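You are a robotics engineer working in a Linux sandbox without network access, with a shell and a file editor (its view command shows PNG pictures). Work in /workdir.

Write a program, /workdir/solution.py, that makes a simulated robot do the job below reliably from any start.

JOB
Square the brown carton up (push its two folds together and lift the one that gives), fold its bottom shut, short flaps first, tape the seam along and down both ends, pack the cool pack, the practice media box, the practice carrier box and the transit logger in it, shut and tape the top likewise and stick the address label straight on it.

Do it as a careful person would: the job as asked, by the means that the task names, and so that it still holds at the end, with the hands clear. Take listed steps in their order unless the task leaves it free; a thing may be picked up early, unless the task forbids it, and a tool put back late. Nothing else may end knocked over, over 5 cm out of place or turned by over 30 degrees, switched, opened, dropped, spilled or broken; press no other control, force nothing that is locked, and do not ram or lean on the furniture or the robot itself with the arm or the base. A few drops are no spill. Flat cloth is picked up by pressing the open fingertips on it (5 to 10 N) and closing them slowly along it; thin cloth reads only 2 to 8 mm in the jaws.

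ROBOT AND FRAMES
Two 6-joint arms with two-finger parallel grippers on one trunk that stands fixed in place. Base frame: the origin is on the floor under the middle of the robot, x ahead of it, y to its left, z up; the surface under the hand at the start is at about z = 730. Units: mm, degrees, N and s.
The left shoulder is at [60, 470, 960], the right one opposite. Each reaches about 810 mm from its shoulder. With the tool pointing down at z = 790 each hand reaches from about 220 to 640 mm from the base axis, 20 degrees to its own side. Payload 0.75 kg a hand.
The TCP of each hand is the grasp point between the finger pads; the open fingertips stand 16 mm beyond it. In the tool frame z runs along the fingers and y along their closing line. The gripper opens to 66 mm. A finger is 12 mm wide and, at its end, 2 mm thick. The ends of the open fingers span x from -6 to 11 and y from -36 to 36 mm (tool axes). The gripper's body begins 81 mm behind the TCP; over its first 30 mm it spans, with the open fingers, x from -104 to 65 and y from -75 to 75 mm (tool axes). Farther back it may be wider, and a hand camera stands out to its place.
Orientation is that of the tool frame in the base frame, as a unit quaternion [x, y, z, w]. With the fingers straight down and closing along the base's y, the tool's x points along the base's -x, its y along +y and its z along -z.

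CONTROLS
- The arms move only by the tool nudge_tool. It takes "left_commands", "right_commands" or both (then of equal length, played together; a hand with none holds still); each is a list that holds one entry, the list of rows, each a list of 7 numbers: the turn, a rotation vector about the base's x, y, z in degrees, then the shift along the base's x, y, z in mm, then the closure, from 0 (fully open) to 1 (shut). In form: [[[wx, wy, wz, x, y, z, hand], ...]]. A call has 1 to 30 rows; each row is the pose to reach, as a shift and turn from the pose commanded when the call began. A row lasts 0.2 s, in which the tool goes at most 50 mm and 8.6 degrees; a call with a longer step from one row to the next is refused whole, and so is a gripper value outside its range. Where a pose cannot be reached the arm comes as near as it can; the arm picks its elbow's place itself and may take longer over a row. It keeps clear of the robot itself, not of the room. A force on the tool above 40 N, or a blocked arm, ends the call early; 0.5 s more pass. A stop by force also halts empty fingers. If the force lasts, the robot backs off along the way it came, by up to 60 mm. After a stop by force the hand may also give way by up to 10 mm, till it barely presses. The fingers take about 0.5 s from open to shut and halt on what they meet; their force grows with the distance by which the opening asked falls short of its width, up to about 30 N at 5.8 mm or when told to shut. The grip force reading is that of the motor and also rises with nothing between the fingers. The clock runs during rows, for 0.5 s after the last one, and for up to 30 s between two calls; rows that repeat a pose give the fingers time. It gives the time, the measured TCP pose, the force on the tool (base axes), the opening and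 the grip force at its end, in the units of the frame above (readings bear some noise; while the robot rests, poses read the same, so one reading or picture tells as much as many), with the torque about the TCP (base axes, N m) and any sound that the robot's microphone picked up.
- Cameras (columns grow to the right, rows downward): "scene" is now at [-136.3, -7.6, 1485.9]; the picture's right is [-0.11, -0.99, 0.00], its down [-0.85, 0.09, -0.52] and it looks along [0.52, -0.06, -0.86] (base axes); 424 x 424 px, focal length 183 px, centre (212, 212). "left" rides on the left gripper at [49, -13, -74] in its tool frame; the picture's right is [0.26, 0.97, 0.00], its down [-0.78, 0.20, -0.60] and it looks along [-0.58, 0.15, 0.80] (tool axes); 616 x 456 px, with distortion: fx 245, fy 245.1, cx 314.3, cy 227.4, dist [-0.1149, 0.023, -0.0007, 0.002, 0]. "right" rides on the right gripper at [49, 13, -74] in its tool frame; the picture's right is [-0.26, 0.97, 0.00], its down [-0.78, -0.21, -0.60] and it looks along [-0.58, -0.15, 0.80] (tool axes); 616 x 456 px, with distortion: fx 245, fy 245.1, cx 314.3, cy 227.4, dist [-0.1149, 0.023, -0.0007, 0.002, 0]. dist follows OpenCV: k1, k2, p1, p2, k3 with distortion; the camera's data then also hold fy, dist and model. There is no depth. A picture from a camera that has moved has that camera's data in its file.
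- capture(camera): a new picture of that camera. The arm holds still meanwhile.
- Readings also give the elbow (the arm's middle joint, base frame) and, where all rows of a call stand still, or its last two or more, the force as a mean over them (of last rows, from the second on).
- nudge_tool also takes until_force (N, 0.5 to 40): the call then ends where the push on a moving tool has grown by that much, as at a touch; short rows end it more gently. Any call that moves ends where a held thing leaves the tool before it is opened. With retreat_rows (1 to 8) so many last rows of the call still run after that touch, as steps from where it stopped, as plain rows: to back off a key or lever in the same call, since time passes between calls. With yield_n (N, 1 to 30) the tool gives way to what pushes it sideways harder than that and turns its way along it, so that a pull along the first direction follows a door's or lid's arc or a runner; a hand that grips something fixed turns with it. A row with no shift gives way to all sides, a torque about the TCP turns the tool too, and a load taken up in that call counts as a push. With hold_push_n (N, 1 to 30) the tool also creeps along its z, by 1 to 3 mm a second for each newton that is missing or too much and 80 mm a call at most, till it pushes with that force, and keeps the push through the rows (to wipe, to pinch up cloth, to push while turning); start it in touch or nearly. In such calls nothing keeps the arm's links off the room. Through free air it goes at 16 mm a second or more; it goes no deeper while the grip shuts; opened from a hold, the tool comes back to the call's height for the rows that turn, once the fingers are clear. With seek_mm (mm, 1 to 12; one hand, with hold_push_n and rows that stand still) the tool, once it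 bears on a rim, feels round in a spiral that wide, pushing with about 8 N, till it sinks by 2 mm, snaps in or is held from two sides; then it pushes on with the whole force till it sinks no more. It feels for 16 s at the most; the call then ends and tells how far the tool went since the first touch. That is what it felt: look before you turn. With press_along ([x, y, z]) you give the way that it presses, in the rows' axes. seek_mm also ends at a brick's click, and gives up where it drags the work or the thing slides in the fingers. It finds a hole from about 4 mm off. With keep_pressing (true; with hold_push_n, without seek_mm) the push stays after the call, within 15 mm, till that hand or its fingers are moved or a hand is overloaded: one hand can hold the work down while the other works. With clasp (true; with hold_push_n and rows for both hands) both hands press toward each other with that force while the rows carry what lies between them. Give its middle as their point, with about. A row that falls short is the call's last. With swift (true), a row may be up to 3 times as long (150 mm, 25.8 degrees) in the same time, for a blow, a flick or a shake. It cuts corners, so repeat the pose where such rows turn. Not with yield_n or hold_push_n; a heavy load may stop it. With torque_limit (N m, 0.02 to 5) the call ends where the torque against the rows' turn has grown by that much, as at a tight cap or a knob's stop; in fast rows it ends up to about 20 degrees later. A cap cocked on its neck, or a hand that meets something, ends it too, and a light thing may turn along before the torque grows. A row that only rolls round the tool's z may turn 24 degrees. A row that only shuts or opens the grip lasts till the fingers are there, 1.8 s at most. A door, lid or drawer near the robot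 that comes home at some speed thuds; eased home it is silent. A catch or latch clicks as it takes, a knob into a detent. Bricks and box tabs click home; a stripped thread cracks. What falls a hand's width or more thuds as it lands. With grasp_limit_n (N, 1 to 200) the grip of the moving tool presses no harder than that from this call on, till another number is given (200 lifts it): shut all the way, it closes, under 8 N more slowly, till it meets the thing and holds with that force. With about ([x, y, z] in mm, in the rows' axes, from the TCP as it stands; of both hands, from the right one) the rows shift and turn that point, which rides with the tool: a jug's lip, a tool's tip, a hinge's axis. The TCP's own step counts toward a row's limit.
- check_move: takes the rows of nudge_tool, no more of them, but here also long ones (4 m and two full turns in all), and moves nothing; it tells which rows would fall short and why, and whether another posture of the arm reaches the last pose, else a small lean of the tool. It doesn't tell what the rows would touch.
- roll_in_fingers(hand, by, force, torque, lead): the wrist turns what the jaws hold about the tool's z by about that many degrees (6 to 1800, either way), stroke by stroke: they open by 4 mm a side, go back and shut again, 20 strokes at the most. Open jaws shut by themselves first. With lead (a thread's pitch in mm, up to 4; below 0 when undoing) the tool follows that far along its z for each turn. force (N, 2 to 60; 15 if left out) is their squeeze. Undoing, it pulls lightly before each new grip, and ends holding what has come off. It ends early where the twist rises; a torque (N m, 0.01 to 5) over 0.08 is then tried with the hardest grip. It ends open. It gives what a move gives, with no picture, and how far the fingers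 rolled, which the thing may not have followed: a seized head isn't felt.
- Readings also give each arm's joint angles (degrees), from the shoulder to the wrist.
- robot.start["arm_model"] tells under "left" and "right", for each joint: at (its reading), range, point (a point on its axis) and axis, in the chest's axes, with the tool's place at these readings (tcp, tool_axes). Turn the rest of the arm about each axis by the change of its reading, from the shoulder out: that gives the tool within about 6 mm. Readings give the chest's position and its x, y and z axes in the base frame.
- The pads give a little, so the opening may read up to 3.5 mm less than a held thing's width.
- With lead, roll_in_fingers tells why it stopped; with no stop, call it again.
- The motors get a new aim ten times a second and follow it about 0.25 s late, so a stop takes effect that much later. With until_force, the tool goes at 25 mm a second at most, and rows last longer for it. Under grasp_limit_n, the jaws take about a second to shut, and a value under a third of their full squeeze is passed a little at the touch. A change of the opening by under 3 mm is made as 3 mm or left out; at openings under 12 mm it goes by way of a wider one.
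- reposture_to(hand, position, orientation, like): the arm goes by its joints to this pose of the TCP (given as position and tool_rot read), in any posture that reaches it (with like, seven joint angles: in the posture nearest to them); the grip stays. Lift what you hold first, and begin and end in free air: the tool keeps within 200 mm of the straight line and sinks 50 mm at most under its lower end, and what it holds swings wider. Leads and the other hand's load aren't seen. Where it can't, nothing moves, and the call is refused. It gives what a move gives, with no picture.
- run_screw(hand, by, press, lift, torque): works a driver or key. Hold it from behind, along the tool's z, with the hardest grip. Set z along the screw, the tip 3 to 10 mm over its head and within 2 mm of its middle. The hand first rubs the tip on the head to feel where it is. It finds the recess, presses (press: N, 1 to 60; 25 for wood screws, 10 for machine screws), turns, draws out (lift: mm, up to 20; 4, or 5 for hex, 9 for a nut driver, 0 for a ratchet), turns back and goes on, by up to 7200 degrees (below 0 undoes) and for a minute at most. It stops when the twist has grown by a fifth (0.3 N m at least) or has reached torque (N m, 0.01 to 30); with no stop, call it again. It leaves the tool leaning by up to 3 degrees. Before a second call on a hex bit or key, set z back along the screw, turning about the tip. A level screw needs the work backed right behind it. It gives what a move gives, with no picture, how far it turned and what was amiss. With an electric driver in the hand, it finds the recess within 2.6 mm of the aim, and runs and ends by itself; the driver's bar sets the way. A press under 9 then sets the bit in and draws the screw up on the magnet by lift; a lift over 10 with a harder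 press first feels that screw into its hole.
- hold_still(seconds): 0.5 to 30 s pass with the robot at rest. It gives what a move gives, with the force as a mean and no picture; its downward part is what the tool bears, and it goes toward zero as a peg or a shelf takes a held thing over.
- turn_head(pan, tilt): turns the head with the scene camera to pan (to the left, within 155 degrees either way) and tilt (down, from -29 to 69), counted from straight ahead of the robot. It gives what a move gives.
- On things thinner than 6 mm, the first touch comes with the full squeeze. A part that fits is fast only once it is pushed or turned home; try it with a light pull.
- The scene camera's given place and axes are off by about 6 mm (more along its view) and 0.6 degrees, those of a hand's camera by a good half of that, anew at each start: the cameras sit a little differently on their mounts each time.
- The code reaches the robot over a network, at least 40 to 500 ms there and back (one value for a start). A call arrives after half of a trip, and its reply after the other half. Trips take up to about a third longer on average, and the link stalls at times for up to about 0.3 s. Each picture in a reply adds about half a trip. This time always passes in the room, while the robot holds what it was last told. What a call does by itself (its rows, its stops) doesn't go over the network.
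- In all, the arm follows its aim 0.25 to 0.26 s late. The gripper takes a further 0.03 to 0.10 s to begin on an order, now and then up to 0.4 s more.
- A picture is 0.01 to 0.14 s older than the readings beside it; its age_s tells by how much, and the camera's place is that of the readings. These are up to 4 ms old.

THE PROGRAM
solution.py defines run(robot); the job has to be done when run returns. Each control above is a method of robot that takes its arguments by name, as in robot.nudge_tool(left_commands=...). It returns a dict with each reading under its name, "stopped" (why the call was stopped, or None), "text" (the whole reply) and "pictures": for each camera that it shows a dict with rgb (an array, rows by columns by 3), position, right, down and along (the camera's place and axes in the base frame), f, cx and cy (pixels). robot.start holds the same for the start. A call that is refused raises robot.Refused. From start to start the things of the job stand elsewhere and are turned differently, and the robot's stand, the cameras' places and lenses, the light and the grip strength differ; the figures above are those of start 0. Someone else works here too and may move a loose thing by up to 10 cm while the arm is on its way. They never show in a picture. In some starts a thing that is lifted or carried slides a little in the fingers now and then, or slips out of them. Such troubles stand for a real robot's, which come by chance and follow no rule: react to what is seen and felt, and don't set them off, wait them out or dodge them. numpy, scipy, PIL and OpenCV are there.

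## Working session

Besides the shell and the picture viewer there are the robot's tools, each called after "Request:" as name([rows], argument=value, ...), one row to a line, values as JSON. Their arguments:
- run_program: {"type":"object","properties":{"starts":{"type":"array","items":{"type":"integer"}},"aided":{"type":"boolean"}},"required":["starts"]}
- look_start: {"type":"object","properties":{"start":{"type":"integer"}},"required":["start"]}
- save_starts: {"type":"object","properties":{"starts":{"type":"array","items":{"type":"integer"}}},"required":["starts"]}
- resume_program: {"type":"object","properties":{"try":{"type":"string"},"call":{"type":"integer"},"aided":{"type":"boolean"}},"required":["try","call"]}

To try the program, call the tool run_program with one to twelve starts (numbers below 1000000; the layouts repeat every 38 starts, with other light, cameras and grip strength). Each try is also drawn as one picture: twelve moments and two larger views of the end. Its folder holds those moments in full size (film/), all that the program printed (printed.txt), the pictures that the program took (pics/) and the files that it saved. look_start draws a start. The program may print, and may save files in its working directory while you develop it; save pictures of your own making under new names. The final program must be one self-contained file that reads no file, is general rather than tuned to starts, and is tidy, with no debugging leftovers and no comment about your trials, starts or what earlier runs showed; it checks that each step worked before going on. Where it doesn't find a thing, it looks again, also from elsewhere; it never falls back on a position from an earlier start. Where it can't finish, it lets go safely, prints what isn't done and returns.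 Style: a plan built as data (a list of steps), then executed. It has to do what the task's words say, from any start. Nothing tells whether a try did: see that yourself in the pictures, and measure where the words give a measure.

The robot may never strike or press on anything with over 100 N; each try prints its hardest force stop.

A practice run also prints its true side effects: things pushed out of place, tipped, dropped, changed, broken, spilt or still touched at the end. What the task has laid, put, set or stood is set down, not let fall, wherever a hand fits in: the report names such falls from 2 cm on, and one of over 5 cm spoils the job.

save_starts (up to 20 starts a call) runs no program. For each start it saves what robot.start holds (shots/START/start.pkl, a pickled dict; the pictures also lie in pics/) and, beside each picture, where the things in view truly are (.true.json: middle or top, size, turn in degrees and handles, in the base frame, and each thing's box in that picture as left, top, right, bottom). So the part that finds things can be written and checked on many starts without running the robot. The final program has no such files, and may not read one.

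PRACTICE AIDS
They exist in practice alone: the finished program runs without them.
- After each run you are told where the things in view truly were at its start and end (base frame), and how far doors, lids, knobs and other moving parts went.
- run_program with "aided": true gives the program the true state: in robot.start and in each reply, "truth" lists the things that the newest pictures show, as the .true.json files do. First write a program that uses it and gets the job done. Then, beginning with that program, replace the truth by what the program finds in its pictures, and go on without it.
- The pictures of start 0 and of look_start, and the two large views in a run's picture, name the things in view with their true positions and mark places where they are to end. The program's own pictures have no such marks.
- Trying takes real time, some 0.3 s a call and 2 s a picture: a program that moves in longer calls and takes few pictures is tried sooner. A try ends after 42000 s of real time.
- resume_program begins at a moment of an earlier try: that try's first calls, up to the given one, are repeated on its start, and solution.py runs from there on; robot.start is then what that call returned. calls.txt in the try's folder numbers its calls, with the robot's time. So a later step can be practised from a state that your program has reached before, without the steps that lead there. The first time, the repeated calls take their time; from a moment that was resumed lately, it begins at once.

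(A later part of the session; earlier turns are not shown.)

Request:
run_program(starts=[119,153,169,168,56,122], aided=true)

```text
start 119: the program ran to its end; ended at 465 s after 327 calls; force stops 1, the hardest at 40 N; side effects: none; picture: runs/115_start119/film.png
truly, at the start (base frame, mm): brown carton middle [395.0, 20.0, 732.0], turned -128.0 degrees; cool pack middle [336.0, 263.0, 742.0], turned 77.0 degrees; brown carton inside top [360.0, 47.0, 808.0], turned -128.0 degrees; practice media box middle [299.0, 378.0, 749.0], turned -179.0 degrees; practice carrier box middle [446.0, 400.0, 743.0], turned 143.0 degrees; transit logger middle [549.0, 200.0, 739.0], turned 53.0 degrees; address label middle [340.0, -515.0, 806.0], turned -71.0 degrees; brown carton back wall middle [304.0, -99.0, 741.0], turned to 178.0 degrees (shut 90.0, open 0.0); brown carton left wall middle [417.0, 47.0, 738.0], turned to 2.0 degrees (shut 90.0, open 0.0); brown carton back bottom flap middle [233.0, -45.0, 741.0], turned to 0.0 degrees (shut 90.0, open 0.0); brown carton back top flap middle [374.0, -153.0, 741.0], turned to 0.0 degrees (shut 90.0, open 0.0); brown carton front bottom flap middle [325.0, 74.0, 732.0], turned to 0.0 degrees (shut 90.0, open 0.0); brown carton front top flap middle [466.0, -35.0, 732.0], turned to 0.0 degrees (shut 90.0, open 0.0); brown carton left bottom flap middle [349.0, 99.0, 738.0], turned to 0.0 degrees (shut 90.0, open 0.0); brown carton left top flap middle [484.0, -4.0, 738.0], turned to 0.0 degrees (shut 90.0, open 0.0); blue tape gun middle [441.0, -334.0, 759.0], turned 3.0 degrees
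truly, at the end (base frame, mm): brown carton middle [343.0, -125.0, 856.0], turned -70.0 degrees; cool pack middle [571.0, 381.0, 742.0], turned -90.0 degrees; brown carton inside top [416.0, -99.0, 901.0], turned -70.0 degrees; practice media box middle [299.0, 378.0, 749.0], turned -179.0 degrees; practice carrier box middle [446.0, 400.0, 743.0], turned 143.0 degrees; transit logger middle [554.0, 262.0, 739.0], turned 180.0 degrees; address label middle [340.0, -515.0, 806.0], turned -71.0 degrees; brown carton left wall middle [378.0, 6.0, 856.0], turned to 89.7 degrees (shut 90.0, open 0.0); brown carton left bottom flap middle [390.0, -30.0, 905.0], turned to 87.3 degrees (shut 90.0, open 0.0); brown carton right bottom flap middle [441.0, -169.0, 905.0], turned to 87.3 degrees (shut 90.0, open 0.0); brown carton right wall middle [454.0, -204.0, 856.0], turned to 89.7 degrees (shut 90.0, open 0.0); brown carton back bottom flap middle [460.0, -84.0, 931.0], turned to 52.2 degrees (shut 90.0, open 0.0); brown carton front bottom flap middle [372.0, -115.0, 930.0], turned to 52.3 degrees (shut 90.0, open 0.0); brown carton left top flap middle [378.0, 6.0, 772.0], turned to -0.0 degrees (shut 90.0, open 0.0); brown carton right top flap middle [454.0, -204.0, 772.0], turned to 0.0 degrees (shut 90.0, open 0.0); blue tape gun middle [442.0, -337.0, 759.0], turned 4.0 degrees
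truly, parts that move: brown carton back wall turns from 90 (shut) to 0 (open) degrees: 178 at the start, 45 to 178 on the way, 90.3 at the end; brown carton left wall turns from 90 (shut) to 0 (open) degrees: 2 at the start, 2 to 135 on the way, 89.7 at the end; brown carton back bottom flap turns from 90 (shut) to 0 (open) degrees: 0 at the start, -0.1 to 90.3 on the way, 52.2 at the end; brown carton back top flap turns from 90 (shut) to 0 (open) degrees: 0 at the start, -1.5 to 3.4 on the way, 1.4 at the end; brown carton front bottom flap turns from 90 (shut) to 0 (open) degrees: 0 at the start, 0 to 90.3 on the way, 52.3 at the end; brown carton front top flap turns from 90 (shut) to 0 (open) degrees: 0 at the start, -1.8 to 3.5 on the way, 0.1 at the end; brown carton left bottom flap turns from 90 (shut) to 0 (open) degrees: 0 at the start, 0 to 108.6 on the way, 87.3 at the end; brown carton left top flap turns from 90 (shut) to 0 (open) degrees: 0 at the start, 0 to 0 on the way, -0 at the end
open the flat carton: stopped in row 5 (left hand): the held thing left the tool
tape the bottom: the tape gun has slid in the fingers
tape the bottom: stopped in row 12 (right hand): the force on the tool passed its limit at 40 N
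GAVE UP at 7

start 153: the program ran to its end; ended at 581 s after 304 calls; force stops 1, the hardest at 40 N; side effects: none; picture: runs/115_start153/film.png
truly, at the start (base frame, mm): brown carton middle [344.0, 5.0, 732.0], turned -74.0 degrees; cool pack middle [331.0, 243.0, 742.0], turned 36.0 degrees; brown carton inside top [301.0, -8.0, 808.0], turned -74.0 degrees; practice media box middle [375.0, 427.0, 749.0], turned 167.0 degrees; practice carrier box middle [465.0, 217.0, 743.0], turned 173.0 degrees; transit logger middle [586.0, 330.0, 739.0], turned -126.0 degrees; address label middle [384.0, -530.0, 806.0], turned -83.0 degrees; brown carton back wall middle [386.0, -139.0, 741.0], turned to 178.0 degrees (shut 90.0, open 0.0); brown carton back bottom flap middle [301.0, -164.0, 741.0], turned to 0.0 degrees (shut 90.0, open 0.0); brown carton left wall middle [334.0, 39.0, 738.0], turned to 2.0 degrees (shut 90.0, open 0.0); brown carton front bottom flap middle [259.0, -20.0, 732.0], turned to 0.0 degrees (shut 90.0, open 0.0); brown carton back top flap middle [472.0, -114.0, 741.0], turned to 0.0 degrees (shut 90.0, open 0.0); brown carton left bottom flap middle [253.0, 15.0, 738.0], turned to 0.0 degrees (shut 90.0, open 0.0); brown carton front top flap middle [429.0, 30.0, 732.0], turned to 0.0 degrees (shut 90.0, open 0.0); brown carton left top flap middle [416.0, 63.0, 738.0], turned to 0.0 degrees (shut 90.0, open 0.0); blue tape gun middle [426.0, -329.0, 759.0], turned 20.0 degrees
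truly, at the end (base frame, mm): brown carton middle [351.0, -125.0, 856.0], turned -70.0 degrees; cool pack middle [470.0, 296.0, 742.0], turned 137.0 degrees; brown carton inside top [423.0, -100.0, 901.0], turned -70.0 degrees; practice media box middle [375.0, 412.0, 749.0], turned 163.0 degrees; practice carrier box middle [527.0, 444.0, 743.0], turned -179.0 degrees; transit logger middle [586.0, 330.0, 739.0], turned -126.0 degrees; address label middle [384.0, -530.0, 806.0], turned -83.0 degrees; brown carton left bottom flap middle [399.0, -31.0, 905.0], turned to 87.6 degrees (shut 90.0, open 0.0); brown carton left wall middle [386.0, 5.0, 856.0], turned to 89.4 degrees (shut 90.0, open 0.0); brown carton right wall middle [461.0, -206.0, 856.0], turned to 89.4 degrees (shut 90.0, open 0.0); brown carton right bottom flap middle [449.0, -170.0, 905.0], turned to 87.5 degrees (shut 90.0, open 0.0); brown carton front bottom flap middle [379.0, -115.0, 930.0], turned to 52.4 degrees (shut 90.0, open 0.0); brown carton back bottom flap middle [468.0, -86.0, 930.0], turned to 52.3 degrees (shut 90.0, open 0.0); brown carton left top flap middle [386.0, 5.0, 772.0], turned to 0.7 degrees (shut 90.0, open 0.0); brown carton right top flap middle [461.0, -206.0, 772.0], turned to 0.1 degrees (shut 90.0, open 0.0); blue tape gun middle [417.0, -336.0, 759.0], turned 19.0 degrees
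truly, parts that move: brown carton back wall turns from 90 (shut) to 0 (open) degrees: 178 at the start, 45 to 178 on the way, 90.6 at the end; brown carton back bottom flap turns from 90 (shut) to 0 (open) degrees: 0 at the start, 0 to 90.3 on the way, 52.3 at the end; brown carton left wall turns from 90 (shut) to 0 (open) degrees: 2 at the start, 2 to 135 on the way, 89.4 at the end; brown carton front bottom flap turns from 90 (shut) to 0 (open) degrees: 0 at the start, 0 to 90.3 on the way, 52.4 at the end; brown carton back top flap turns from 90 (shut) to 0 (open) degrees: 0 at the start, -1.3 to 2.5 on the way, 0.7 at the end; brown carton left bottom flap turns from 90 (shut) to 0 (open) degrees: 0 at the start, 0 to 108.3 on the way, 87.6 at the end; brown carton front top flap turns from 90 (shut) to 0 (open) degrees: 0 at the start, -1.7 to 2.8 on the way, -0.5 at the end; brown carton left top flap turns from 90 (shut) to 0 (open) degrees: 0 at the start, 0 to 0.8 on the way, 0.7 at the end
tape the bottom: stopped in row 12 (right hand): the force on the tool passed its limit at 40 N
tape the bottom: the tape gun has slid in the fingers
GAVE UP at 7

start 169: the program ran to its end; ended at 488 s after 326 calls; force stops 2, the hardest at 41 N; side effects: none; picture: runs/115_start169/film.png
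truly, at the start (base frame, mm): brown carton middle [389.0, -73.0, 732.0], turned -81.0 degrees; cool pack middle [428.0, 172.0, 742.0], turned 39.0 degrees; brown carton inside top [345.0, -80.0, 808.0], turned -81.0 degrees; practice media box middle [403.0, 315.0, 749.0], turned 99.0 degrees; practice carrier box middle [548.0, 163.0, 743.0], turned 98.0 degrees; transit logger middle [291.0, 179.0, 739.0], turned -119.0 degrees; address label middle [357.0, -603.0, 806.0], turned -87.0 degrees; brown carton back wall middle [412.0, -221.0, 741.0], turned to 178.0 degrees (shut 90.0, open 0.0); brown carton back top flap middle [500.0, -207.0, 741.0], turned to 0.0 degrees (shut 90.0, open 0.0); brown carton back bottom flap middle [324.0, -235.0, 741.0], turned to 0.0 degrees (shut 90.0, open 0.0); blue tape gun middle [491.0, -424.0, 759.0], turned 5.0 degrees; brown carton front top flap middle [477.0, -59.0, 732.0], turned to 0.0 degrees (shut 90.0, open 0.0); brown carton left wall middle [383.0, -38.0, 738.0], turned to 2.0 degrees (shut 90.0, open 0.0); brown carton front bottom flap middle [301.0, -87.0, 732.0], turned to 0.0 degrees (shut 90.0, open 0.0); brown carton left top flap middle [467.0, -25.0, 738.0], turned to 0.0 degrees (shut 90.0, open 0.0); brown carton left bottom flap middle [299.0, -52.0, 738.0], turned to 0.0 degrees (shut 90.0, open 0.0)
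truly, at the end (base frame, mm): brown carton middle [358.0, -130.0, 856.0], turned -70.0 degrees; cool pack middle [328.0, 286.0, 742.0], turned -90.0 degrees; brown carton inside top [430.0, -103.0, 901.0], turned -70.0 degrees; practice media box middle [406.0, 288.0, 749.0], turned 95.0 degrees; practice carrier box middle [548.0, 306.0, 743.0], turned 134.0 degrees; transit logger middle [486.0, 246.0, 739.0], turned -90.0 degrees; address label middle [357.0, -603.0, 806.0], turned -87.0 degrees; brown carton left wall middle [392.0, 1.0, 856.0], turned to 89.7 degrees (shut 90.0, open 0.0); brown carton left bottom flap middle [405.0, -34.0, 905.0], turned to 87.3 degrees (shut 90.0, open 0.0); brown carton right wall middle [470.0, -208.0, 856.0], turned to 89.7 degrees (shut 90.0, open 0.0); brown carton right bottom flap middle [456.0, -172.0, 905.0], turned to 87.3 degrees (shut 90.0, open 0.0); brown carton back bottom flap middle [474.0, -87.0, 931.0], turned to 52.1 degrees (shut 90.0, open 0.0); brown carton front bottom flap middle [387.0, -119.0, 930.0], turned to 52.3 degrees (shut 90.0, open 0.0); brown carton left top flap middle [392.0, 1.0, 772.0], turned to 0.0 degrees (shut 90.0, open 0.0); brown carton right top flap middle [469.0, -208.0, 772.0], turned to -0.0 degrees (shut 90.0, open 0.0); brown carton back wall middle [503.0, -77.0, 856.0], turned to 90.3 degrees (shut 90.0, open 0.0)
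truly, parts that move: brown carton back wall turns from 90 (shut) to 0 (open) degrees: 178 at the start, 45 to 178 on the way, 90.3 at the end; brown carton back top flap turns from 90 (shut) to 0 (open) degrees: 0 at the start, 0 to 4.3 on the way, 1 at the end; brown carton back bottom flap turns from 90 (shut) to 0 (open) degrees: 0 at the start, 0 to 90.3 on the way, 52.1 at the end; brown carton front top flap turns from 90 (shut) to 0 (open) degrees: 0 at the start, -3.1 to 1.1 on the way, -1.2 at the end; brown carton left wall turns from 90 (shut) to 0 (open) degrees: 2 at the start, 2 to 135 on the way, 89.7 at the end; brown carton front bottom flap turns from 90 (shut) to 0 (open) degrees: 0 at the start, 0 to 90.3 on the way, 52.3 at the end; brown carton left top flap turns from 90 (shut) to 0 (open) degrees: 0 at the start, 0 to 0 on the way, 0 at the end; brown carton left bottom flap turns from 90 (shut) to 0 (open) degrees: 0 at the start, 0 to 107.9 on the way, 87.3 at the end
tape the bottom: stopped in row 10 (right hand): the force on the tool passed its limit at 40 N
tape the bottom: stopped in row 10 (right hand): the force on the tool passed its limit at 41 N
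GAVE UP at 7

start 168: the program ran to its end; ended at 394 s after 271 calls; force stops 2, the hardest at 41 N; side effects: none; picture: runs/115_start168/film.png
truly, at the start (base frame, mm): brown carton middle [370.0, -65.0, 732.0], turned -90.0 degrees; cool pack middle [404.0, 352.0, 742.0], turned 96.0 degrees; brown carton inside top [325.0, -65.0, 808.0], turned -90.0 degrees; practice media box middle [285.0, 332.0, 749.0], turned -175.0 degrees; practice carrier box middle [471.0, 323.0, 743.0], turned -92.0 degrees; transit logger middle [493.0, 140.0, 739.0], turned 63.0 degrees; address label middle [325.0, -585.0, 806.0], turned -90.0 degrees; brown carton back wall middle [370.0, -215.0, 741.0], turned to 178.0 degrees (shut 90.0, open 0.0); brown carton back bottom flap middle [281.0, -215.0, 741.0], turned to 0.0 degrees (shut 90.0, open 0.0); brown carton front bottom flap middle [281.0, -65.0, 732.0], turned to 0.0 degrees (shut 90.0, open 0.0); brown carton left bottom flap middle [285.0, -30.0, 738.0], turned to 0.0 degrees (shut 90.0, open 0.0); brown carton left wall middle [370.0, -30.0, 738.0], turned to 2.0 degrees (shut 90.0, open 0.0); brown carton back top flap middle [459.0, -215.0, 741.0], turned to 0.0 degrees (shut 90.0, open 0.0); brown carton front top flap middle [459.0, -65.0, 732.0], turned to 0.0 degrees (shut 90.0, open 0.0); brown carton left top flap middle [455.0, -30.0, 738.0], turned to 0.0 degrees (shut 90.0, open 0.0); blue tape gun middle [394.0, -441.0, 759.0], turned 10.0 degrees
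truly, at the end (base frame, mm): brown carton middle [350.0, -136.0, 856.0], turned -70.0 degrees; cool pack middle [404.0, 352.0, 742.0], turned 96.0 degrees; brown carton inside top [423.0, -110.0, 901.0], turned -70.0 degrees; practice media box middle [285.0, 332.0, 749.0], turned -175.0 degrees; practice carrier box middle [471.0, 323.0, 743.0], turned -92.0 degrees; transit logger middle [572.0, 343.0, 739.0], turned -91.0 degrees; address label middle [325.0, -585.0, 806.0], turned -90.0 degrees; brown carton right wall middle [461.0, -218.0, 856.0], turned to 87.7 degrees (shut 90.0, open 0.0); brown carton left wall middle [386.0, -8.0, 856.0], turned to 87.7 degrees (shut 90.0, open 0.0); brown carton right bottom flap middle [450.0, -182.0, 904.0], turned to 88.7 degrees (shut 90.0, open 0.0); brown carton left bottom flap middle [397.0, -44.0, 904.0], turned to 88.7 degrees (shut 90.0, open 0.0); brown carton back bottom flap middle [468.0, -100.0, 930.0], turned to 52.8 degrees (shut 90.0, open 0.0); brown carton front bottom flap middle [379.0, -126.0, 930.0], turned to 52.9 degrees (shut 90.0, open 0.0); brown carton right top flap middle [461.0, -218.0, 772.0], turned to -0.0 degrees (shut 90.0, open 0.0); brown carton left top flap middle [386.0, -8.0, 772.0], turned to 0.0 degrees (shut 90.0, open 0.0); brown carton back wall middle [497.0, -90.0, 856.0], turned to 92.3 degrees (shut 90.0, open 0.0)
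truly, parts that move: brown carton back wall turns from 90 (shut) to 0 (open) degrees: 178 at the start, 45 to 178 on the way, 92.3 at the end; brown carton back bottom flap turns from 90 (shut) to 0 (open) degrees: 0 at the start, 0 to 90.3 on the way, 52.8 at the end; brown carton front bottom flap turns from 90 (shut) to 0 (open) degrees: 0 at the start, 0 to 90.3 on the way, 52.9 at the end; brown carton left bottom flap turns from 90 (shut) to 0 (open) degrees: 0 at the start, 0 to 109 on the way, 88.7 at the end; brown carton left wall turns from 90 (shut) to 0 (open) degrees: 2 at the start, 2 to 135 on the way, 87.7 at the end; brown carton back top flap turns from 90 (shut) to 0 (open) degrees: 0 at the start, -1.8 to 2.6 on the way, 0.1 at the end; brown carton front top flap turns from 90 (shut) to 0 (open) degrees: 0 at the start, -1.7 to 2.5 on the way, 0 at the end; brown carton left top flap turns from 90 (shut) to 0 (open) degrees: 0 at the start, 0 to 0 on the way, 0 at the end
tape the bottom: stopped in row 11 (right hand): the force on the tool passed its limit at 41 N
tape the bottom: stopped in row 10 (right hand): the force on the tool passed its limit at 40 N
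GAVE UP at 7

start 56: the program ran to its end; ended at 332 s after 245 calls; force stops 2, the hardest at 41 N; side effects: none; picture: runs/115_start56/film.png
truly, at the start (base frame, mm): brown carton middle [442.0, 77.0, 732.0], turned -99.0 degrees; cool pack middle [413.0, 399.0, 742.0], turned -87.0 degrees; brown carton inside top [398.0, 84.0, 808.0], turned -99.0 degrees; practice media box middle [492.0, 517.0, 749.0], turned -47.0 degrees; practice carrier box middle [490.0, 285.0, 743.0], turned 168.0 degrees; transit logger middle [301.0, 316.0, 739.0], turned -87.0 degrees; address label middle [411.0, -482.0, 806.0], turned -98.0 degrees; brown carton back bottom flap middle [332.0, -57.0, 741.0], turned to 0.0 degrees (shut 90.0, open 0.0); brown carton back wall middle [419.0, -71.0, 741.0], turned to 178.0 degrees (shut 90.0, open 0.0); brown carton front bottom flap middle [355.0, 91.0, 732.0], turned to 0.0 degrees (shut 90.0, open 0.0); brown carton left bottom flap middle [364.0, 125.0, 738.0], turned to 0.0 degrees (shut 90.0, open 0.0); brown carton left wall middle [448.0, 112.0, 738.0], turned to 2.0 degrees (shut 90.0, open 0.0); brown carton left top flap middle [532.0, 99.0, 738.0], turned to 0.0 degrees (shut 90.0, open 0.0); brown carton back top flap middle [507.0, -84.0, 741.0], turned to 0.0 degrees (shut 90.0, open 0.0); brown carton front top flap middle [530.0, 64.0, 732.0], turned to 0.0 degrees (shut 90.0, open 0.0); carton leaflet middle [770.0, 123.0, 863.0], turned -94.0 degrees
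truly, at the end (base frame, mm): brown carton middle [355.0, -122.0, 856.0], turned -69.0 degrees; cool pack middle [413.0, 399.0, 742.0], turned -87.0 degrees; brown carton inside top [427.0, -94.0, 901.0], turned -69.0 degrees; practice media box middle [492.0, 517.0, 749.0], turned -47.0 degrees; practice carrier box middle [490.0, 285.0, 743.0], turned 168.0 degrees; transit logger middle [301.0, 316.0, 739.0], turned -87.0 degrees; address label middle [411.0, -482.0, 806.0], turned -98.0 degrees; brown carton left wall middle [387.0, 10.0, 856.0], turned to 89.7 degrees (shut 90.0, open 0.0); brown carton right bottom flap middle [453.0, -163.0, 905.0], turned to 87.3 degrees (shut 90.0, open 0.0); brown carton left bottom flap middle [401.0, -26.0, 905.0], turned to 87.3 degrees (shut 90.0, open 0.0); brown carton right wall middle [467.0, -199.0, 856.0], turned to 89.7 degrees (shut 90.0, open 0.0); brown carton back bottom flap middle [471.0, -78.0, 931.0], turned to 52.1 degrees (shut 90.0, open 0.0); brown carton front bottom flap middle [383.0, -111.0, 931.0], turned to 52.1 degrees (shut 90.0, open 0.0); brown carton left top flap middle [387.0, 10.0, 772.0], turned to -0.0 degrees (shut 90.0, open 0.0); blue tape gun middle [453.0, -319.0, 759.0], turned -6.0 degrees; brown carton right top flap middle [466.0, -199.0, 772.0], turned to 0.0 degrees (shut 90.0, open 0.0)
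truly, parts that move: brown carton back bottom flap turns from 90 (shut) to 0 (open) degrees: 0 at the start, 0 to 90.3 on the way, 52.1 at the end; brown carton back wall turns from 90 (shut) to 0 (open) degrees: 178 at the start, 45 to 178 on the way, 90.3 at the end; brown carton front bottom flap turns from 90 (shut) to 0 (open) degrees: 0 at the start, 0 to 90.3 on the way, 52.1 at the end; brown carton left bottom flap turns from 90 (shut) to 0 (open) degrees: 0 at the start, 0 to 108.3 on the way, 87.3 at the end; brown carton left wall turns from 90 (shut) to 0 (open) degrees: 2 at the start, 2 to 135 on the way, 89.7 at the end; brown carton left top flap turns from 90 (shut) to 0 (open) degrees: 0 at the start, 0 to 0 on the way, -0 at the end; brown carton back top flap turns from 90 (shut) to 0 (open) degrees: 0 at the start, -1.3 to 2.8 on the way, 1.6 at the end; brown carton front top flap turns from 90 (shut) to 0 (open) degrees: 0 at the start, -1.9 to 0.8 on the way, -0.8 at the end
tape the bottom: stopped in row 12 (right hand): the force on the tool passed its limit at 41 N
tape the bottom: stopped in row 12 (right hand): the force on the tool passed its limit at 41 N
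GAVE UP at 7

start 122: the program ran to its end; ended at 489 s after 301 calls; force stops 2, the hardest at 41 N; side effects: none; picture: runs/115_start122/film.png
truly, at the start (base frame, mm): cool pack middle [427.0, 391.0, 742.0], turned 11.0 degrees; brown carton inside top [247.0, 26.0, 808.0], turned -81.0 degrees; practice media box middle [261.0, 434.0, 749.0], turned 133.0 degrees; practice carrier box middle [345.0, 239.0, 743.0], turned 42.0 degrees; transit logger middle [484.0, 134.0, 739.0], turned -47.0 degrees; address label middle [268.0, -507.0, 806.0], turned -110.0 degrees; brown carton back top flap middle [403.0, -101.0, 741.0], turned to 0.0 degrees (shut 90.0, open 0.0); brown carton back wall middle [315.0, -115.0, 741.0], turned to 178.0 degrees (shut 90.0, open 0.0); brown carton front top flap middle [379.0, 47.0, 732.0], turned to 0.0 degrees (shut 90.0, open 0.0); brown carton left top flap middle [369.0, 81.0, 738.0], turned to 0.0 degrees (shut 90.0, open 0.0); brown carton left wall middle [286.0, 67.0, 738.0], turned to 2.0 degrees (shut 90.0, open 0.0); brown carton back bottom flap middle [228.0, -129.0, 741.0], turned to 0.0 degrees (shut 90.0, open 0.0); brown carton left bottom flap middle [202.0, 54.0, 738.0], turned to 0.0 degrees (shut 90.0, open 0.0); blue tape gun middle [436.0, -337.0, 759.0], turned 1.0 degrees; carton leaflet middle [737.0, 43.0, 863.0], turned -82.0 degrees
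truly, at the end (base frame, mm): brown carton middle [339.0, -128.0, 856.0], turned -72.0 degrees; cool pack middle [427.0, 391.0, 742.0], turned 11.0 degrees; brown carton inside top [412.0, -104.0, 901.0], turned -72.0 degrees; practice media box middle [261.0, 434.0, 749.0], turned 133.0 degrees; practice carrier box middle [566.0, 421.0, 743.0], turned 90.0 degrees; transit logger middle [545.0, 276.0, 739.0], turned -90.0 degrees; address label middle [268.0, -507.0, 806.0], turned -110.0 degrees; brown carton left wall middle [377.0, 1.0, 856.0], turned to 88.8 degrees (shut 90.0, open 0.0); brown carton left bottom flap middle [389.0, -36.0, 905.0], turned to 88.0 degrees (shut 90.0, open 0.0); brown carton right wall middle [448.0, -211.0, 856.0], turned to 88.8 degrees (shut 90.0, open 0.0); brown carton right bottom flap middle [436.0, -175.0, 905.0], turned to 88.0 degrees (shut 90.0, open 0.0); brown carton front bottom flap middle [368.0, -119.0, 930.0], turned to 52.6 degrees (shut 90.0, open 0.0); brown carton back bottom flap middle [457.0, -92.0, 930.0], turned to 52.4 degrees (shut 90.0, open 0.0); brown carton left top flap middle [377.0, 1.0, 772.0], turned to -0.0 degrees (shut 90.0, open 0.0); blue tape gun middle [436.0, -337.0, 759.0], turned 1.0 degrees; brown carton right top flap middle [448.0, -211.0, 772.0], turned to -0.0 degrees (shut 90.0, open 0.0)
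truly, parts that move: brown carton back top flap turns from 90 (shut) to 0 (open) degrees: 0 at the start, -1.1 to 2.1 on the way, 1.3 at the end; brown carton back wall turns from 90 (shut) to 0 (open) degrees: 178 at the start, 45 to 178 on the way, 91.2 at the end; brown carton front top flap turns from 90 (shut) to 0 (open) degrees: 0 at the start, -1.4 to 3.1 on the way, 0 at the end; brown carton left top flap turns from 90 (shut) to 0 (open) degrees: 0 at the start, 0 to 0 on the way, -0 at the end; brown carton left wall turns from 90 (shut) to 0 (open) degrees: 2 at the start, 2 to 135 on the way, 88.8 at the end; brown carton back bottom flap turns from 90 (shut) to 0 (open) degrees: 0 at the start, 0 to 90.3 on the way, 52.4 at the end; brown carton left bottom flap turns from 90 (shut) to 0 (open) degrees: 0 at the start, 0 to 108.6 on the way, 88 at the end; brown carton front bottom flap turns from 90 (shut) to 0 (open) degrees: 0 at the start, 0 to 90.3 on the way, 52.6 at the end
open the flat carton: stopped in row 5 (left hand): the held thing left the tool
tape the bottom: stopped in row 12 (right hand): the force on the tool passed its limit at 40 N
tape the bottom: stopped in row 12 (right hand): the force on the tool passed its limit at 41 N
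GAVE UP at 7
```

```bash
cd /workdir && cat src/h_tape.py
```

```text
# ---------------------------------------------------------------- taping

TAPING_SPOT = Place(418, -119, 21.5)
GUN_GRIP, GUN_ROLLER, GUN_WEIGHT = vec(51, 0, 17), vec(234, -33, 29), vec(125, 10, 29)
GUN_TOE, GUN_RIDGE = vec(243, -38, 0), unit((-88, 108, 0))  # the line on which it rests when its handle is propped up
GUN_HOLD = rot_y(-4) @ DOWN
GUN_ALOFT = vec(43, -18, 122, -104, 116, -10)
FIRST_YAW = 20  # the most with which the wrist gets the gun to the first end
LAST_BEND = 42  # a straighter elbow at the last end makes the joints' friction read as a great force
WALL = HALF_LENGTH + 12  # where the roller's axis is when it touches an end wall
LANDING = -101  # where it comes down on the top
HEADINGS = (-118, -100, -25, 60, 108, 119), (-7, 3, -5, -11, -20, -36)  # places along the seam, and the gun's lean


def warmth(view, full=0.15):
    """For each pixel: 1 where it is reddish, like the tape, and -1 where it is bluish, like the gun."""
    r, g, b = channels(view)
    return np.clip((r - b) / (r + g + b + 0.05) / full, -1, 1)


class HeldGun:
    """How the tape gun sits in the right hand, and the strokes that its roller makes on the carton."""

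    def __init__(self, job):
        self.job, self.rig, self.arm = job, job.rig, job.rig.right
        self.slip = self.hub_error = np.zeros(2)
        self.overhang = self.aside = self.steering = 0.0
        self.laid, self.pressure = LANDING, 9.0
        for self.skew in range(7):
            if self.arm.joints(self.at(WALL + 2, -14, -68)[self.arm])[2] > ELBOW_KINK + LAST_BEND:
                break

    def in_tool(self, points, slip):
        return (points - GUN_GRIP + X * self.overhang) @ rotation((0, *slip)).T @ GUN_HOLD

    def means(self, values, view, points, slips):
        placed = np.array([self.in_tool(points, slip) for slip in slips]) @ self.arm.now.R.T + self.arm.now.p
        return sample(values, view, placed).mean(1)

    def seen_overhang(self):
        """How far the gun has slid forward in the fingers, by where its handle seems to end."""
        view, = self.rig.look(self.arm)
        values, xs = warmth(view), np.arange(30, 150)
        along = [self.means(values, view, np.array([(x, y, 43) for y in (-2, 1, 4)]), [(0, 0)])[0] for x in xs]
        return max((xs[np.cumsum(along).argmin()] - 59) / 2.2, -5)

    def seen_slip(self):
        """How far the gun has turned in the fingers: by the hub in its roll and, where it shows, by its roller's black end."""
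        view, = self.rig.look(self.arm)
        slips = np.mgrid[-20:22, -12:12:0.5].reshape(2, -1).T
        slips = slips[slips @ (1, -2) <= 30]  # beyond that, the handle's end would be taken for the hub
        roll, hub = (self.means(warmth(view), view, np.vstack([disc(*GUN_HUB, radius)[0] for radius in radii]), slips)
                     for radii in ((39, 43, 47), (25, 29, 33)))
        if (roll - hub).max() < 0.2 or not 15 < self.arm.gap < 28:
            raise Trouble("the tape gun has slipped")
        unlikely = 0.012 * np.maximum(abs(slips[:, 1]), 2)
        guess, level = slips[(roll - hub - unlikely).argmax()] + self.hub_error, colours(view)[2]
        around = cv2.morphologyEx(np.pad(level, ((0, 21), (0, 0))), cv2.MORPH_CLOSE, np.ones((21, 1)))[:-21]
        changes, end = np.mgrid[-4:4.1:0.25, -5:5.1:0.5].reshape(2, -1).T, GUN_ROLLER + skin((-8, -9, 25), (8, 9, 25), 4)
        darkness, colour = (self.means(values, view, end, guess + changes) for values in (1 - level / (around + 0.03), warmth(view, 0.5)))
        scores = darkness - np.maximum(colour - 0.27, 0) - 0.006 * (changes ** 2).sum(1)
        change = changes[scores.argmax()] * (scores.max() > 0.5)
        self.hub_error = np.clip(self.hub_error + 0.3 * change, -4.5, 4.5)
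        return guess + change

    def measure(self, rolling=False):
        """A roller that bears on the card does not skid. The hand follows it till the gun is upright, and then steers it."""
        pitch, twist = self.seen_slip()
        self.slip = np.clip(pitch, min(self.slip[0], -1), max(self.slip[0], 2)) if rolling else pitch, twist
        self.steering = np.clip(self.roller((pitch, twist))[0] - self.aside - 2, -12, 3) if rolling else self.steering / 2

    def at(self, y, z, heading=None, force=(0, 0)):
        """The roller at y along the seam and z above it, the gun's head turned from straight down toward y."""
        c, s = cos_sin(np.interp(y, *HEADINGS) if heading is None else heading)
        lid, righting = self.job.box.lid, rot_y(np.clip(self.slip[0], -1, 6) - self.slip[0])
        yaws = min(FIRST_YAW - lid.yaw, 0), self.steering, self.steering, self.skew
        R = rot_z(np.interp(y, (-115, -90, 82, 108), yaws)) @ frame(-X, (0, s, -c)) @ righting @ GUN_HOLD
        return {self.arm: lid.pose((self.aside, y, z), R, self.in_tool(GUN_ROLLER, self.slip), (0, *force), SHUT)}

    def roller(self, slip=None):
        return self.job.box.lid.local(self.arm.now.p + self.arm.now.R @ self.in_tool(GUN_ROLLER, self.slip if slip is None else slip))

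    def lay(self, *stations, **pace):
        """Move, and tell how often tape was heard to come off the roll."""
        before = self.rig.heard.count("rip")
        self.rig.move(*stations, **pace)
        return self.rig.heard.count("rip") - before

    def insist(self, stroke, *arguments):
        """Make a stroke, if need be again and a little to either side, till it lays tape."""
        holding_down = {self.rig.left: self.rig.left.goal}
        for attempt, self.aside in enumerate((self.aside, -4, 4)):
            try:
                if stroke(attempt, *arguments):
                    return
            except Overload:  # a stop slackens both arms
                self.rig.move(holding_down, speed=5)
        raise Trouble("no tape comes off the gun")

    def up_the_end(self, attempt):
        """The push grows on the way up, since the gun gives in the fingers; the more so if the tape doesn't take at once."""
        self.rig.move(self.at(-WALL - 16, -50), speed=12, turn=3)
        self.rig.settle(self.arm, within=3, tries=2)
        self.rig.move(self.at(2 - WALL, -50, force=(3, 0)), speed=3)
        taken = self.lay(self.at(2 - WALL, -50, force=(7.5, 0)), speed=3)
        push = 9.5 if taken and not attempt else 12
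        return taken + self.lay(self.at(2 - WALL, -9, -19, (push, 0)), self.at(2 - WALL, -5, -17, (8, 0)), speed=4) > 1

    def land(self, y):
        self.rig.move(self.at(self.roller()[1], 27), speed=6, turn=3)
        self.rig.move(self.at(y, 25), speed=8, turn=3)
        self.measure()
        self.rig.move(self.at(y, 22), speed=5, turn=3)
        self.rig.settle(self.arm, tries=2)
        self.rig.move(self.at(y, 12, force=(0.5, -8)), speed=3)

    def roll(self, end):
        """Roll along the top for as long as tape comes. The pressure is reckoned anew from the height felt on the way."""
        start = self.roller()[1]
        for y in np.linspace(start, end, int(abs(end - start) / 22) + 2):
            self.measure(rolling=True)
            _, felt, z = self.roller()
            if self.lay(self.at(y, np.clip(z, 2, 20), force=(1.5, -self.pressure)), speed=5, turn=2):
                self.laid = self.roller()[1]
            if self.roller()[1] < (felt + y) / 2 - 8:
                raise Trouble("the roller is caught")
            if self.roller()[1] > self.laid + 33:
                self.pressure = min(self.pressure + 1, 11)
                return False
        return True

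    def along_the_top(self, attempt, end):
        if attempt:
            self.land(max(self.laid - 40, LANDING))
        return self.roll(end)

    def down_the_end(self, attempt):
        """Just below the corner the roller is drawn against the wall till the tape takes or the gun gives in the fingers."""
        if attempt:
            self.withdraw()
            self.land(70)
            self.roll(108)
        self.rig.move(self.at(118, 12, force=(1.5, -6)), self.at(WALL + 2, 9, -42, (1, -1)), speed=3, turn=2)
        self.measure()
        self.rig.move(self.at(WALL + 6, -14, -68), speed=4, turn=2)
        self.measure()
        y, z, height, taken = WALL + 2, -14, self.roller()[2], 0
        for push in np.arange(2.5, 9.6):
            z += np.clip(-10 - height, -8, 4)
            taken += self.lay(self.at(y - 2, z, -70, (-push, 0)), speed=1.8, turn=1.2)
            slip = self.seen_slip()
            y, height = np.clip(self.roller()[1], WALL - 16, WALL + 2), self.roller(slip)[2]
            if height > 2:
                return False
            if push > 4 and (taken or slip[1] < self.slip[1] - 5):
                break
        force = -push - 0.5 - attempt / 2, -1
        stroke = (self.at(y - 3, z - height - depth, heading, force) for depth, heading in ((28, -67), (56, -61)))
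        return self.lay(*stroke, speed=4, turn=1.5) and self.roller(self.seen_slip())[2] < -42

    def withdraw(self):
        """Take the roller off the wall that it may be on, and up."""
        _, y, z = self.roller()
        if z < 10 and abs(y) > 100:
            y = np.sign(y) * (WALL + 10)
        self.rig.move(self.at(y, z), speed=3, turn=2)
        self.rig.move(self.at(y, max(z, 34)), speed=6, turn=2)
        self.rig.settle(self.arm, within=6, tries=2)

    def cut(self):
        """Tip the blade against the tape and draw the gun away."""
        z = self.roller()[2]
        self.rig.move(self.at(WALL - 5, z, -34, (-7, 0)), speed=3, turn=2)
        self.rig.move(self.at(WALL + 16, z + 5), self.at(WALL + 16, 45), self.at(0, 70), self.at(-145, 60), speed=14, turn=3)


def gun_way(job, place, allowance=ZERO, slip=0.0):
    """Stations by which the gun leaves the table. It is tipped onto its head, for held level it would swivel in the fingers."""
    arm, blocks = job.rig.right, job.obstacles(but=GUN)

    def tipped(angle, aside):
        c, s = cos_sin(angle)
        foot = place.toward(Place(255, place.y + aside, 0), angle / 68)
        return foot.pose(GUN_GRIP * (1, 1, c) + Z * 198 * s, rot_y(angle) @ GUN_HOLD, allowance, grip=SHUT)

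    def room(pose):
        return min(30, *(block.gap(arm.surface(pose)) for block in blocks))

    asides = sorted(range(-30, 76, 5), key=abs)
    way = [max((tipped(angle, aside) for aside in asides), key=room) for angle in np.linspace(8, 68 - slip, 9)]
    return [{arm: pose} for pose in (*way, way[-1].shifted((-105, 0, 86)))]


def note_gun_held(job, place, pose):
    arm, gun = job.rig.right, HeldGun(job)
    del job.places[GUN]
    job.held[arm], job.gun = (GUN, place, pose), gun
    arm.carried = gun.in_tool(np.vstack([skin(*block, pitch=45) for block in GUN.bulk]), gun.slip)
    arm.load = (4.5, gun.in_tool(GUN_WEIGHT, gun.slip))
    gun.measure()


def take_gun(job):
    """The fingers slide along the handle till they push the gun by its plate: the nearer its head, the firmer the hold."""
    rig, arm = job.rig, job.rig.right

    def hand(place, lift):
        return {arm: place.pose(GUN_GRIP + (-13, 0, lift), GUN_HOLD, grip=closure(38))}

    place = job.approach(GUN, *(lambda place, lift=lift: hand(place, lift) for lift in (98, 45, 5)), within=1.5)
    if arm.miss() > 6:
        raise Trouble("the fingers do not get down round the tape gun's handle")
    behind = arm.goal.shifted(Z * -5)
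    pose = behind.shifted(place.R @ X * 20)
    rig.move({arm: behind._replace(force=Z * -3.5)}, {arm: pose._replace(force=Z * -2.5)}, speed=3, hold=1)
    rig.ease(arm)
    rig.move({arm: arm.goal.gripping(SHUT)}, hold=3)
    if arm.gap > 21.3:
        raise Trouble("the tape gun's handle is not deep enough in the fingers")
    note_gun_held(job, place, pose)
    rig.move(*gun_way(job, place), speed=11, turn=3)
    rig.travel({arm: arm.pose(GUN_ALOFT, SHUT)}, [], speed=14, turn=4)
    return job.gun


def put_gun_back(job):
    """On the way down the gun's head is kept off the table, on which it would jam."""
    rig, arm, gun, home = job.rig, job.rig.right, job.gun, job.gun_home
    job.travel({arm: arm.pose(GUN_ALOFT, SHUT)}, speed=16, turn=4)
    with contextlib.suppress(Trouble):
        gun.measure()
    slip = np.clip(gun.slip[0], 0, 10)
    head = gun.in_tool(GUN_ROLLER + X * 16, (slip, 0))
    low, *tipping = gun_way(job, home, head - (GUN_ROLLER - GUN_GRIP) @ GUN_HOLD, slip)[::-1]
    rig.travel(low, [], speed=16, turn=4)
    rig.settle(arm, within=5, tries=2)
    rig.move(*tipping, speed=11, turn=3)
    set_down(job, arm, home, home.pose(GUN_GRIP - X * gun.overhang, GUN_HOLD, grip=closure(38)))


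def fallen(x, y, yaw, tilt):
    """The pose of a gun with its toe at x and y, whose handle may have come down on something."""
    return Place(x, y, yaw).pose(ZERO, rotation(GUN_RIDGE * tilt), GUN_TOE)


def fallen_model(*values):
    gun = fallen(*values)
    return [part._replace(faces=part.faces @ gun.R.T + gun.p) for part in GUN.parts]


def find_fallen_gun(job):
    views = []
    for lookout in (1, 2, 0):
        job.park(job.rig.right, lookout=lookout)
        views += job.rig.look("scene", job.rig.right)
    fits = []
    for tilt in (0, 22, 34, 46):
        parts = [part._replace(faces=part.faces - Z * TABLE) for part in fallen_model(0, 0, 0, tilt)]
        guesses = search(Thing(GUN.name, parts, [], GUN.y_range, GUN.yaws), views)
        fits += [fit(fallen_model, (*guess, tilt), (6, 6, 3, 4), views, size=170) for guess in guesses]
    values, agreement = max(fits, key=lambda entry: entry[1])
    if agreement < GUN.likeness:
        raise Trouble("the fallen tape gun is not to be seen")
    return values


def fetch_fallen_gun(job):
    """Draw a gun that has slipped out of the fingers back to its place."""
    rig, arm, home = job.rig, job.rig.right, job.gun_home

    def hand(back):
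        gun = fallen(*values)
        return {arm: Pose(gun.p + gun.R @ (GUN_GRIP + Z * back), gun.R @ GUN_HOLD, closure(50))}

    values = find_fallen_gun(job)
    job.travel(hand(98))
    for back in (45, 4):
        values, _ = fit(fallen_model, values, (4, 4, 2, 2), rig.look("scene", arm), pull=10)
        rig.move(hand(back), speed=10)
    pose = home.pose(GUN_GRIP + Z * 4, GUN_HOLD, grip=closure(38))
    rig.move({arm: arm.goal.gripping(SHUT)}, hold=3)
    note_gun_held(job, home, pose)
    job.gun_fell = False
    rig.move(*gun_way(job, home)[int(abs(values[3]) / 9)::-1], speed=6, turn=2)
    set_down(job, arm, home, pose)
    job.park(arm)


def bare_spots(box, views):
    """The spots along the seam and down both ends where the card shows no stronger colour than beside them."""
    scene, ends = views[0], dict(zip((1, -1), views[1:]))
    spots = [([scene, ends[np.sign(y)]], y, 0) for y in range(-102, 103, 12)]
    spots += [([ends[side]], side * HALF_LENGTH, -depth) for side in ends for depth in (12, 22, 32, 40)]

    def taped(view, y, z):
        on, beside = (np.median(sample(colours(view)[1], view, box.lid.world([[(side * x, y, z) for x in xs] for side in (1, -1)])))
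                      for xs in ((8, 12, 16), (33, 38, 43)))
        return on > 1.2 * beside

    return [(y, z) for witnesses, y, z in spots if not any(taped(view, y, z) for view in witnesses)]


def tape_seam(job):
    """The left hand holds the flaps shut while the right one runs the gun up one end, along the seam and down the other."""
    rig, (left, right) = job.rig, job.rig.arms

    def astride(box, z, press=0.0):
        middle = FLAP / 2 * (cos_sin(box.near)[1] - cos_sin(box.far)[1]) * min(z / 50, 1)
        return {left: box.lid.tip((middle, 70, z), rot_z(-8) @ sideways(left, 28), -Z * press)}

    def on_far_flap(z, press=0.0):
        return {left: job.box.lid.tip((60, 92, z), rot_z(-42) @ sideways(left, 68), -Z * press, SHUT)}

    def run_the_gun():
        gun.overhang = gun.seen_overhang()
        if gun.overhang > 18:
            raise Trouble("the tape gun has slid in the fingers")
        gun.measure()
        gun.insist(gun.up_the_end)
        rig.move(gun.at(-WALL - 3, 10, force=(3, 1)), gun.at(-WALL, 26), speed=5, turn=3)
        gun.land(LANDING)
        gun.insist(gun.along_the_top, -62)
        gun.overhang += np.clip(gun.roller()[2] - 12, -10, 10)
        gun.insist(gun.along_the_top, -25)
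        job.taped = True
        rig.move(astride(job.box, 45), speed=6)
        rig.move(on_far_flap(35), speed=15)
        rig.settle(left, tries=2)
        rig.move(on_far_flap(0, 12), speed=5)
        gun.insist(gun.along_the_top, 108)
        gun.insist(gun.down_the_end)
        gun.cut()

    slide_box(job, TAPING_SPOT, 20)
    job.park(right)
    box = job.approach(None, lambda box: astride(box, 95))
    rig.move(astride(box, 62), speed=20)
    rig.settle(left, tries=2)
    rig.move(astride(box, 0, 10), speed=6)
    job.box = box._replace(**dict.fromkeys(FLAPS, 90))
    job.see_box()
    gun = take_gun(job)
    job.travel(gun.at(-150, 70), speed=14, turn=3.5)
    try:
        run_the_gun()
    except Trouble:
        gun.withdraw()
        raise
    rig.move(on_far_flap(50), speed=8)
    if not succeeds("putting the tape gun back", put_gun_back, job):
        recover(job)
    views = inspect(job)
    if bare_spots(job.box, views):
        raise Trouble("the tape has gaps")
    job.box = job.box._replace(**dict.fromkeys(FLAPS, 90))
```

```bash
cd /workdir && ls runs | tail -12 && grep -n "STOP\|gun\|!!\|==" runs/115_start56/log.txt | cut -c1-220 | tail -30
```

```text
114_start160
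114_start162
114_start167
114_start168
114_start169
114_start170
115_start119
115_start122
115_start153
115_start168
115_start169
115_start56
1:== 0 calibrate and find the things call 0 clock 0 06:42:59
9:frame -0.5482699118224901 [-2.2 -0.7  0. ] flat carton[438 72 -9][-3 0] tape gun[356 -331 -7][3 0] dress label[403 -488 -8][-1 -1] cool pack[415 395 91][1 0] e media box[496 513 311][1 1] carrier box[490 279 167][-1 -1
10:== 1 open the flat carton call 26 clock 35 06:43:43
35:== 2 square it up call 64 clock 80 06:44:42
50:== 3 stand it bottom up call 86 clock 113 06:45:22
62:== 4 fold the short bottom flaps call 105 clock 137 06:45:53
74:== 5 fold the far bottom flap call 123 clock 157 06:46:17
93:== 6 fold the near bottom flap call 143 clock 192 06:46:57
104:== 7 tape the bottom call 158 clock 216 06:47:23
122:188 258 t take_gun:1799 l[397 -51 181]e[0 1 3] r[395 -336 98]e[0 0 -1]g38  
123:  find tape gun [355 -331 -7] T[353 -331 -7 29 0]
124:191 260 m take_gun:1799 l[397 -51 181]e[0 1 3]F[2 -2 23] r[394 -336 45]e[0 0 -1]g38  
125:  find tape gun [354 -331 -6] T[353 -331 -7 29 0]
126:193 260 s take_gun:1799 l[397 -51 181]e[0 1 3]F[2 -2 23] r[394 -336 45]e[0 0 -1]g38  
127:194 262 m take_gun:1799 l[397 -51 181]e[0 1 3]F[1 -1 22] r[392 -335 5]e[0 1 -1]g38  
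128:  find tape gun [355 -331 -6] T[353 -331 -7 29 0]
129:196 262 s take_gun:1799 l[397 -51 181]e[0 1 3]F[1 -1 22] r[392 -335 5]e[0 1 -1]g38  
130:  STOP 197 stopped in row 12 (right hand): the force on the tool passed its limit at 41 N (the readings are from after the stop); the commanded pose is now the measured one
131:!! stopped in row 12 (right hand): the force on the tool passed its limit at 41 N
147:220 303 t take_gun:1799 l[397 -45 181]e[-1 0 3]F[-4 3 22] r[394 -336 96]e[0 0 -3]g38  
148:  find tape gun [356 -331 -6] T[353 -331 -7 29 0]
149:223 305 m take_gun:1799 l[397 -45 181]e[-1 0 3] r[394 -334 47]e[-1 1 1]g38  
150:  find tape gun [355 -331 -6] T[353 -331 -7 29 0]
151:227 306 s take_gun:1799 l[397 -45 181]e[-1 0 3] r[394 -337 45]e[-1 -1 -1]g38  
152:228 308 m take_gun:1799 l[397 -45 181]e[-1 0 3] r[396 -336 6]e[2 -1 0]g38  
153:  find tape gun [354 -331 -6] T[353 -331 -7 29 0]
154:232 310 s take_gun:1799 l[397 -45 181]e[-1 0 3] r[393 -336 5]e[-1 -1 -1]g38  
155:  STOP 233 stopped in row 12 (right hand): the force on the tool passed its limit at 41 N (the readings are from after the stop); the commanded pose is now the measured one
156:!! stopped in row 12 (right hand): the force on the tool passed its limit at 41 N
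```

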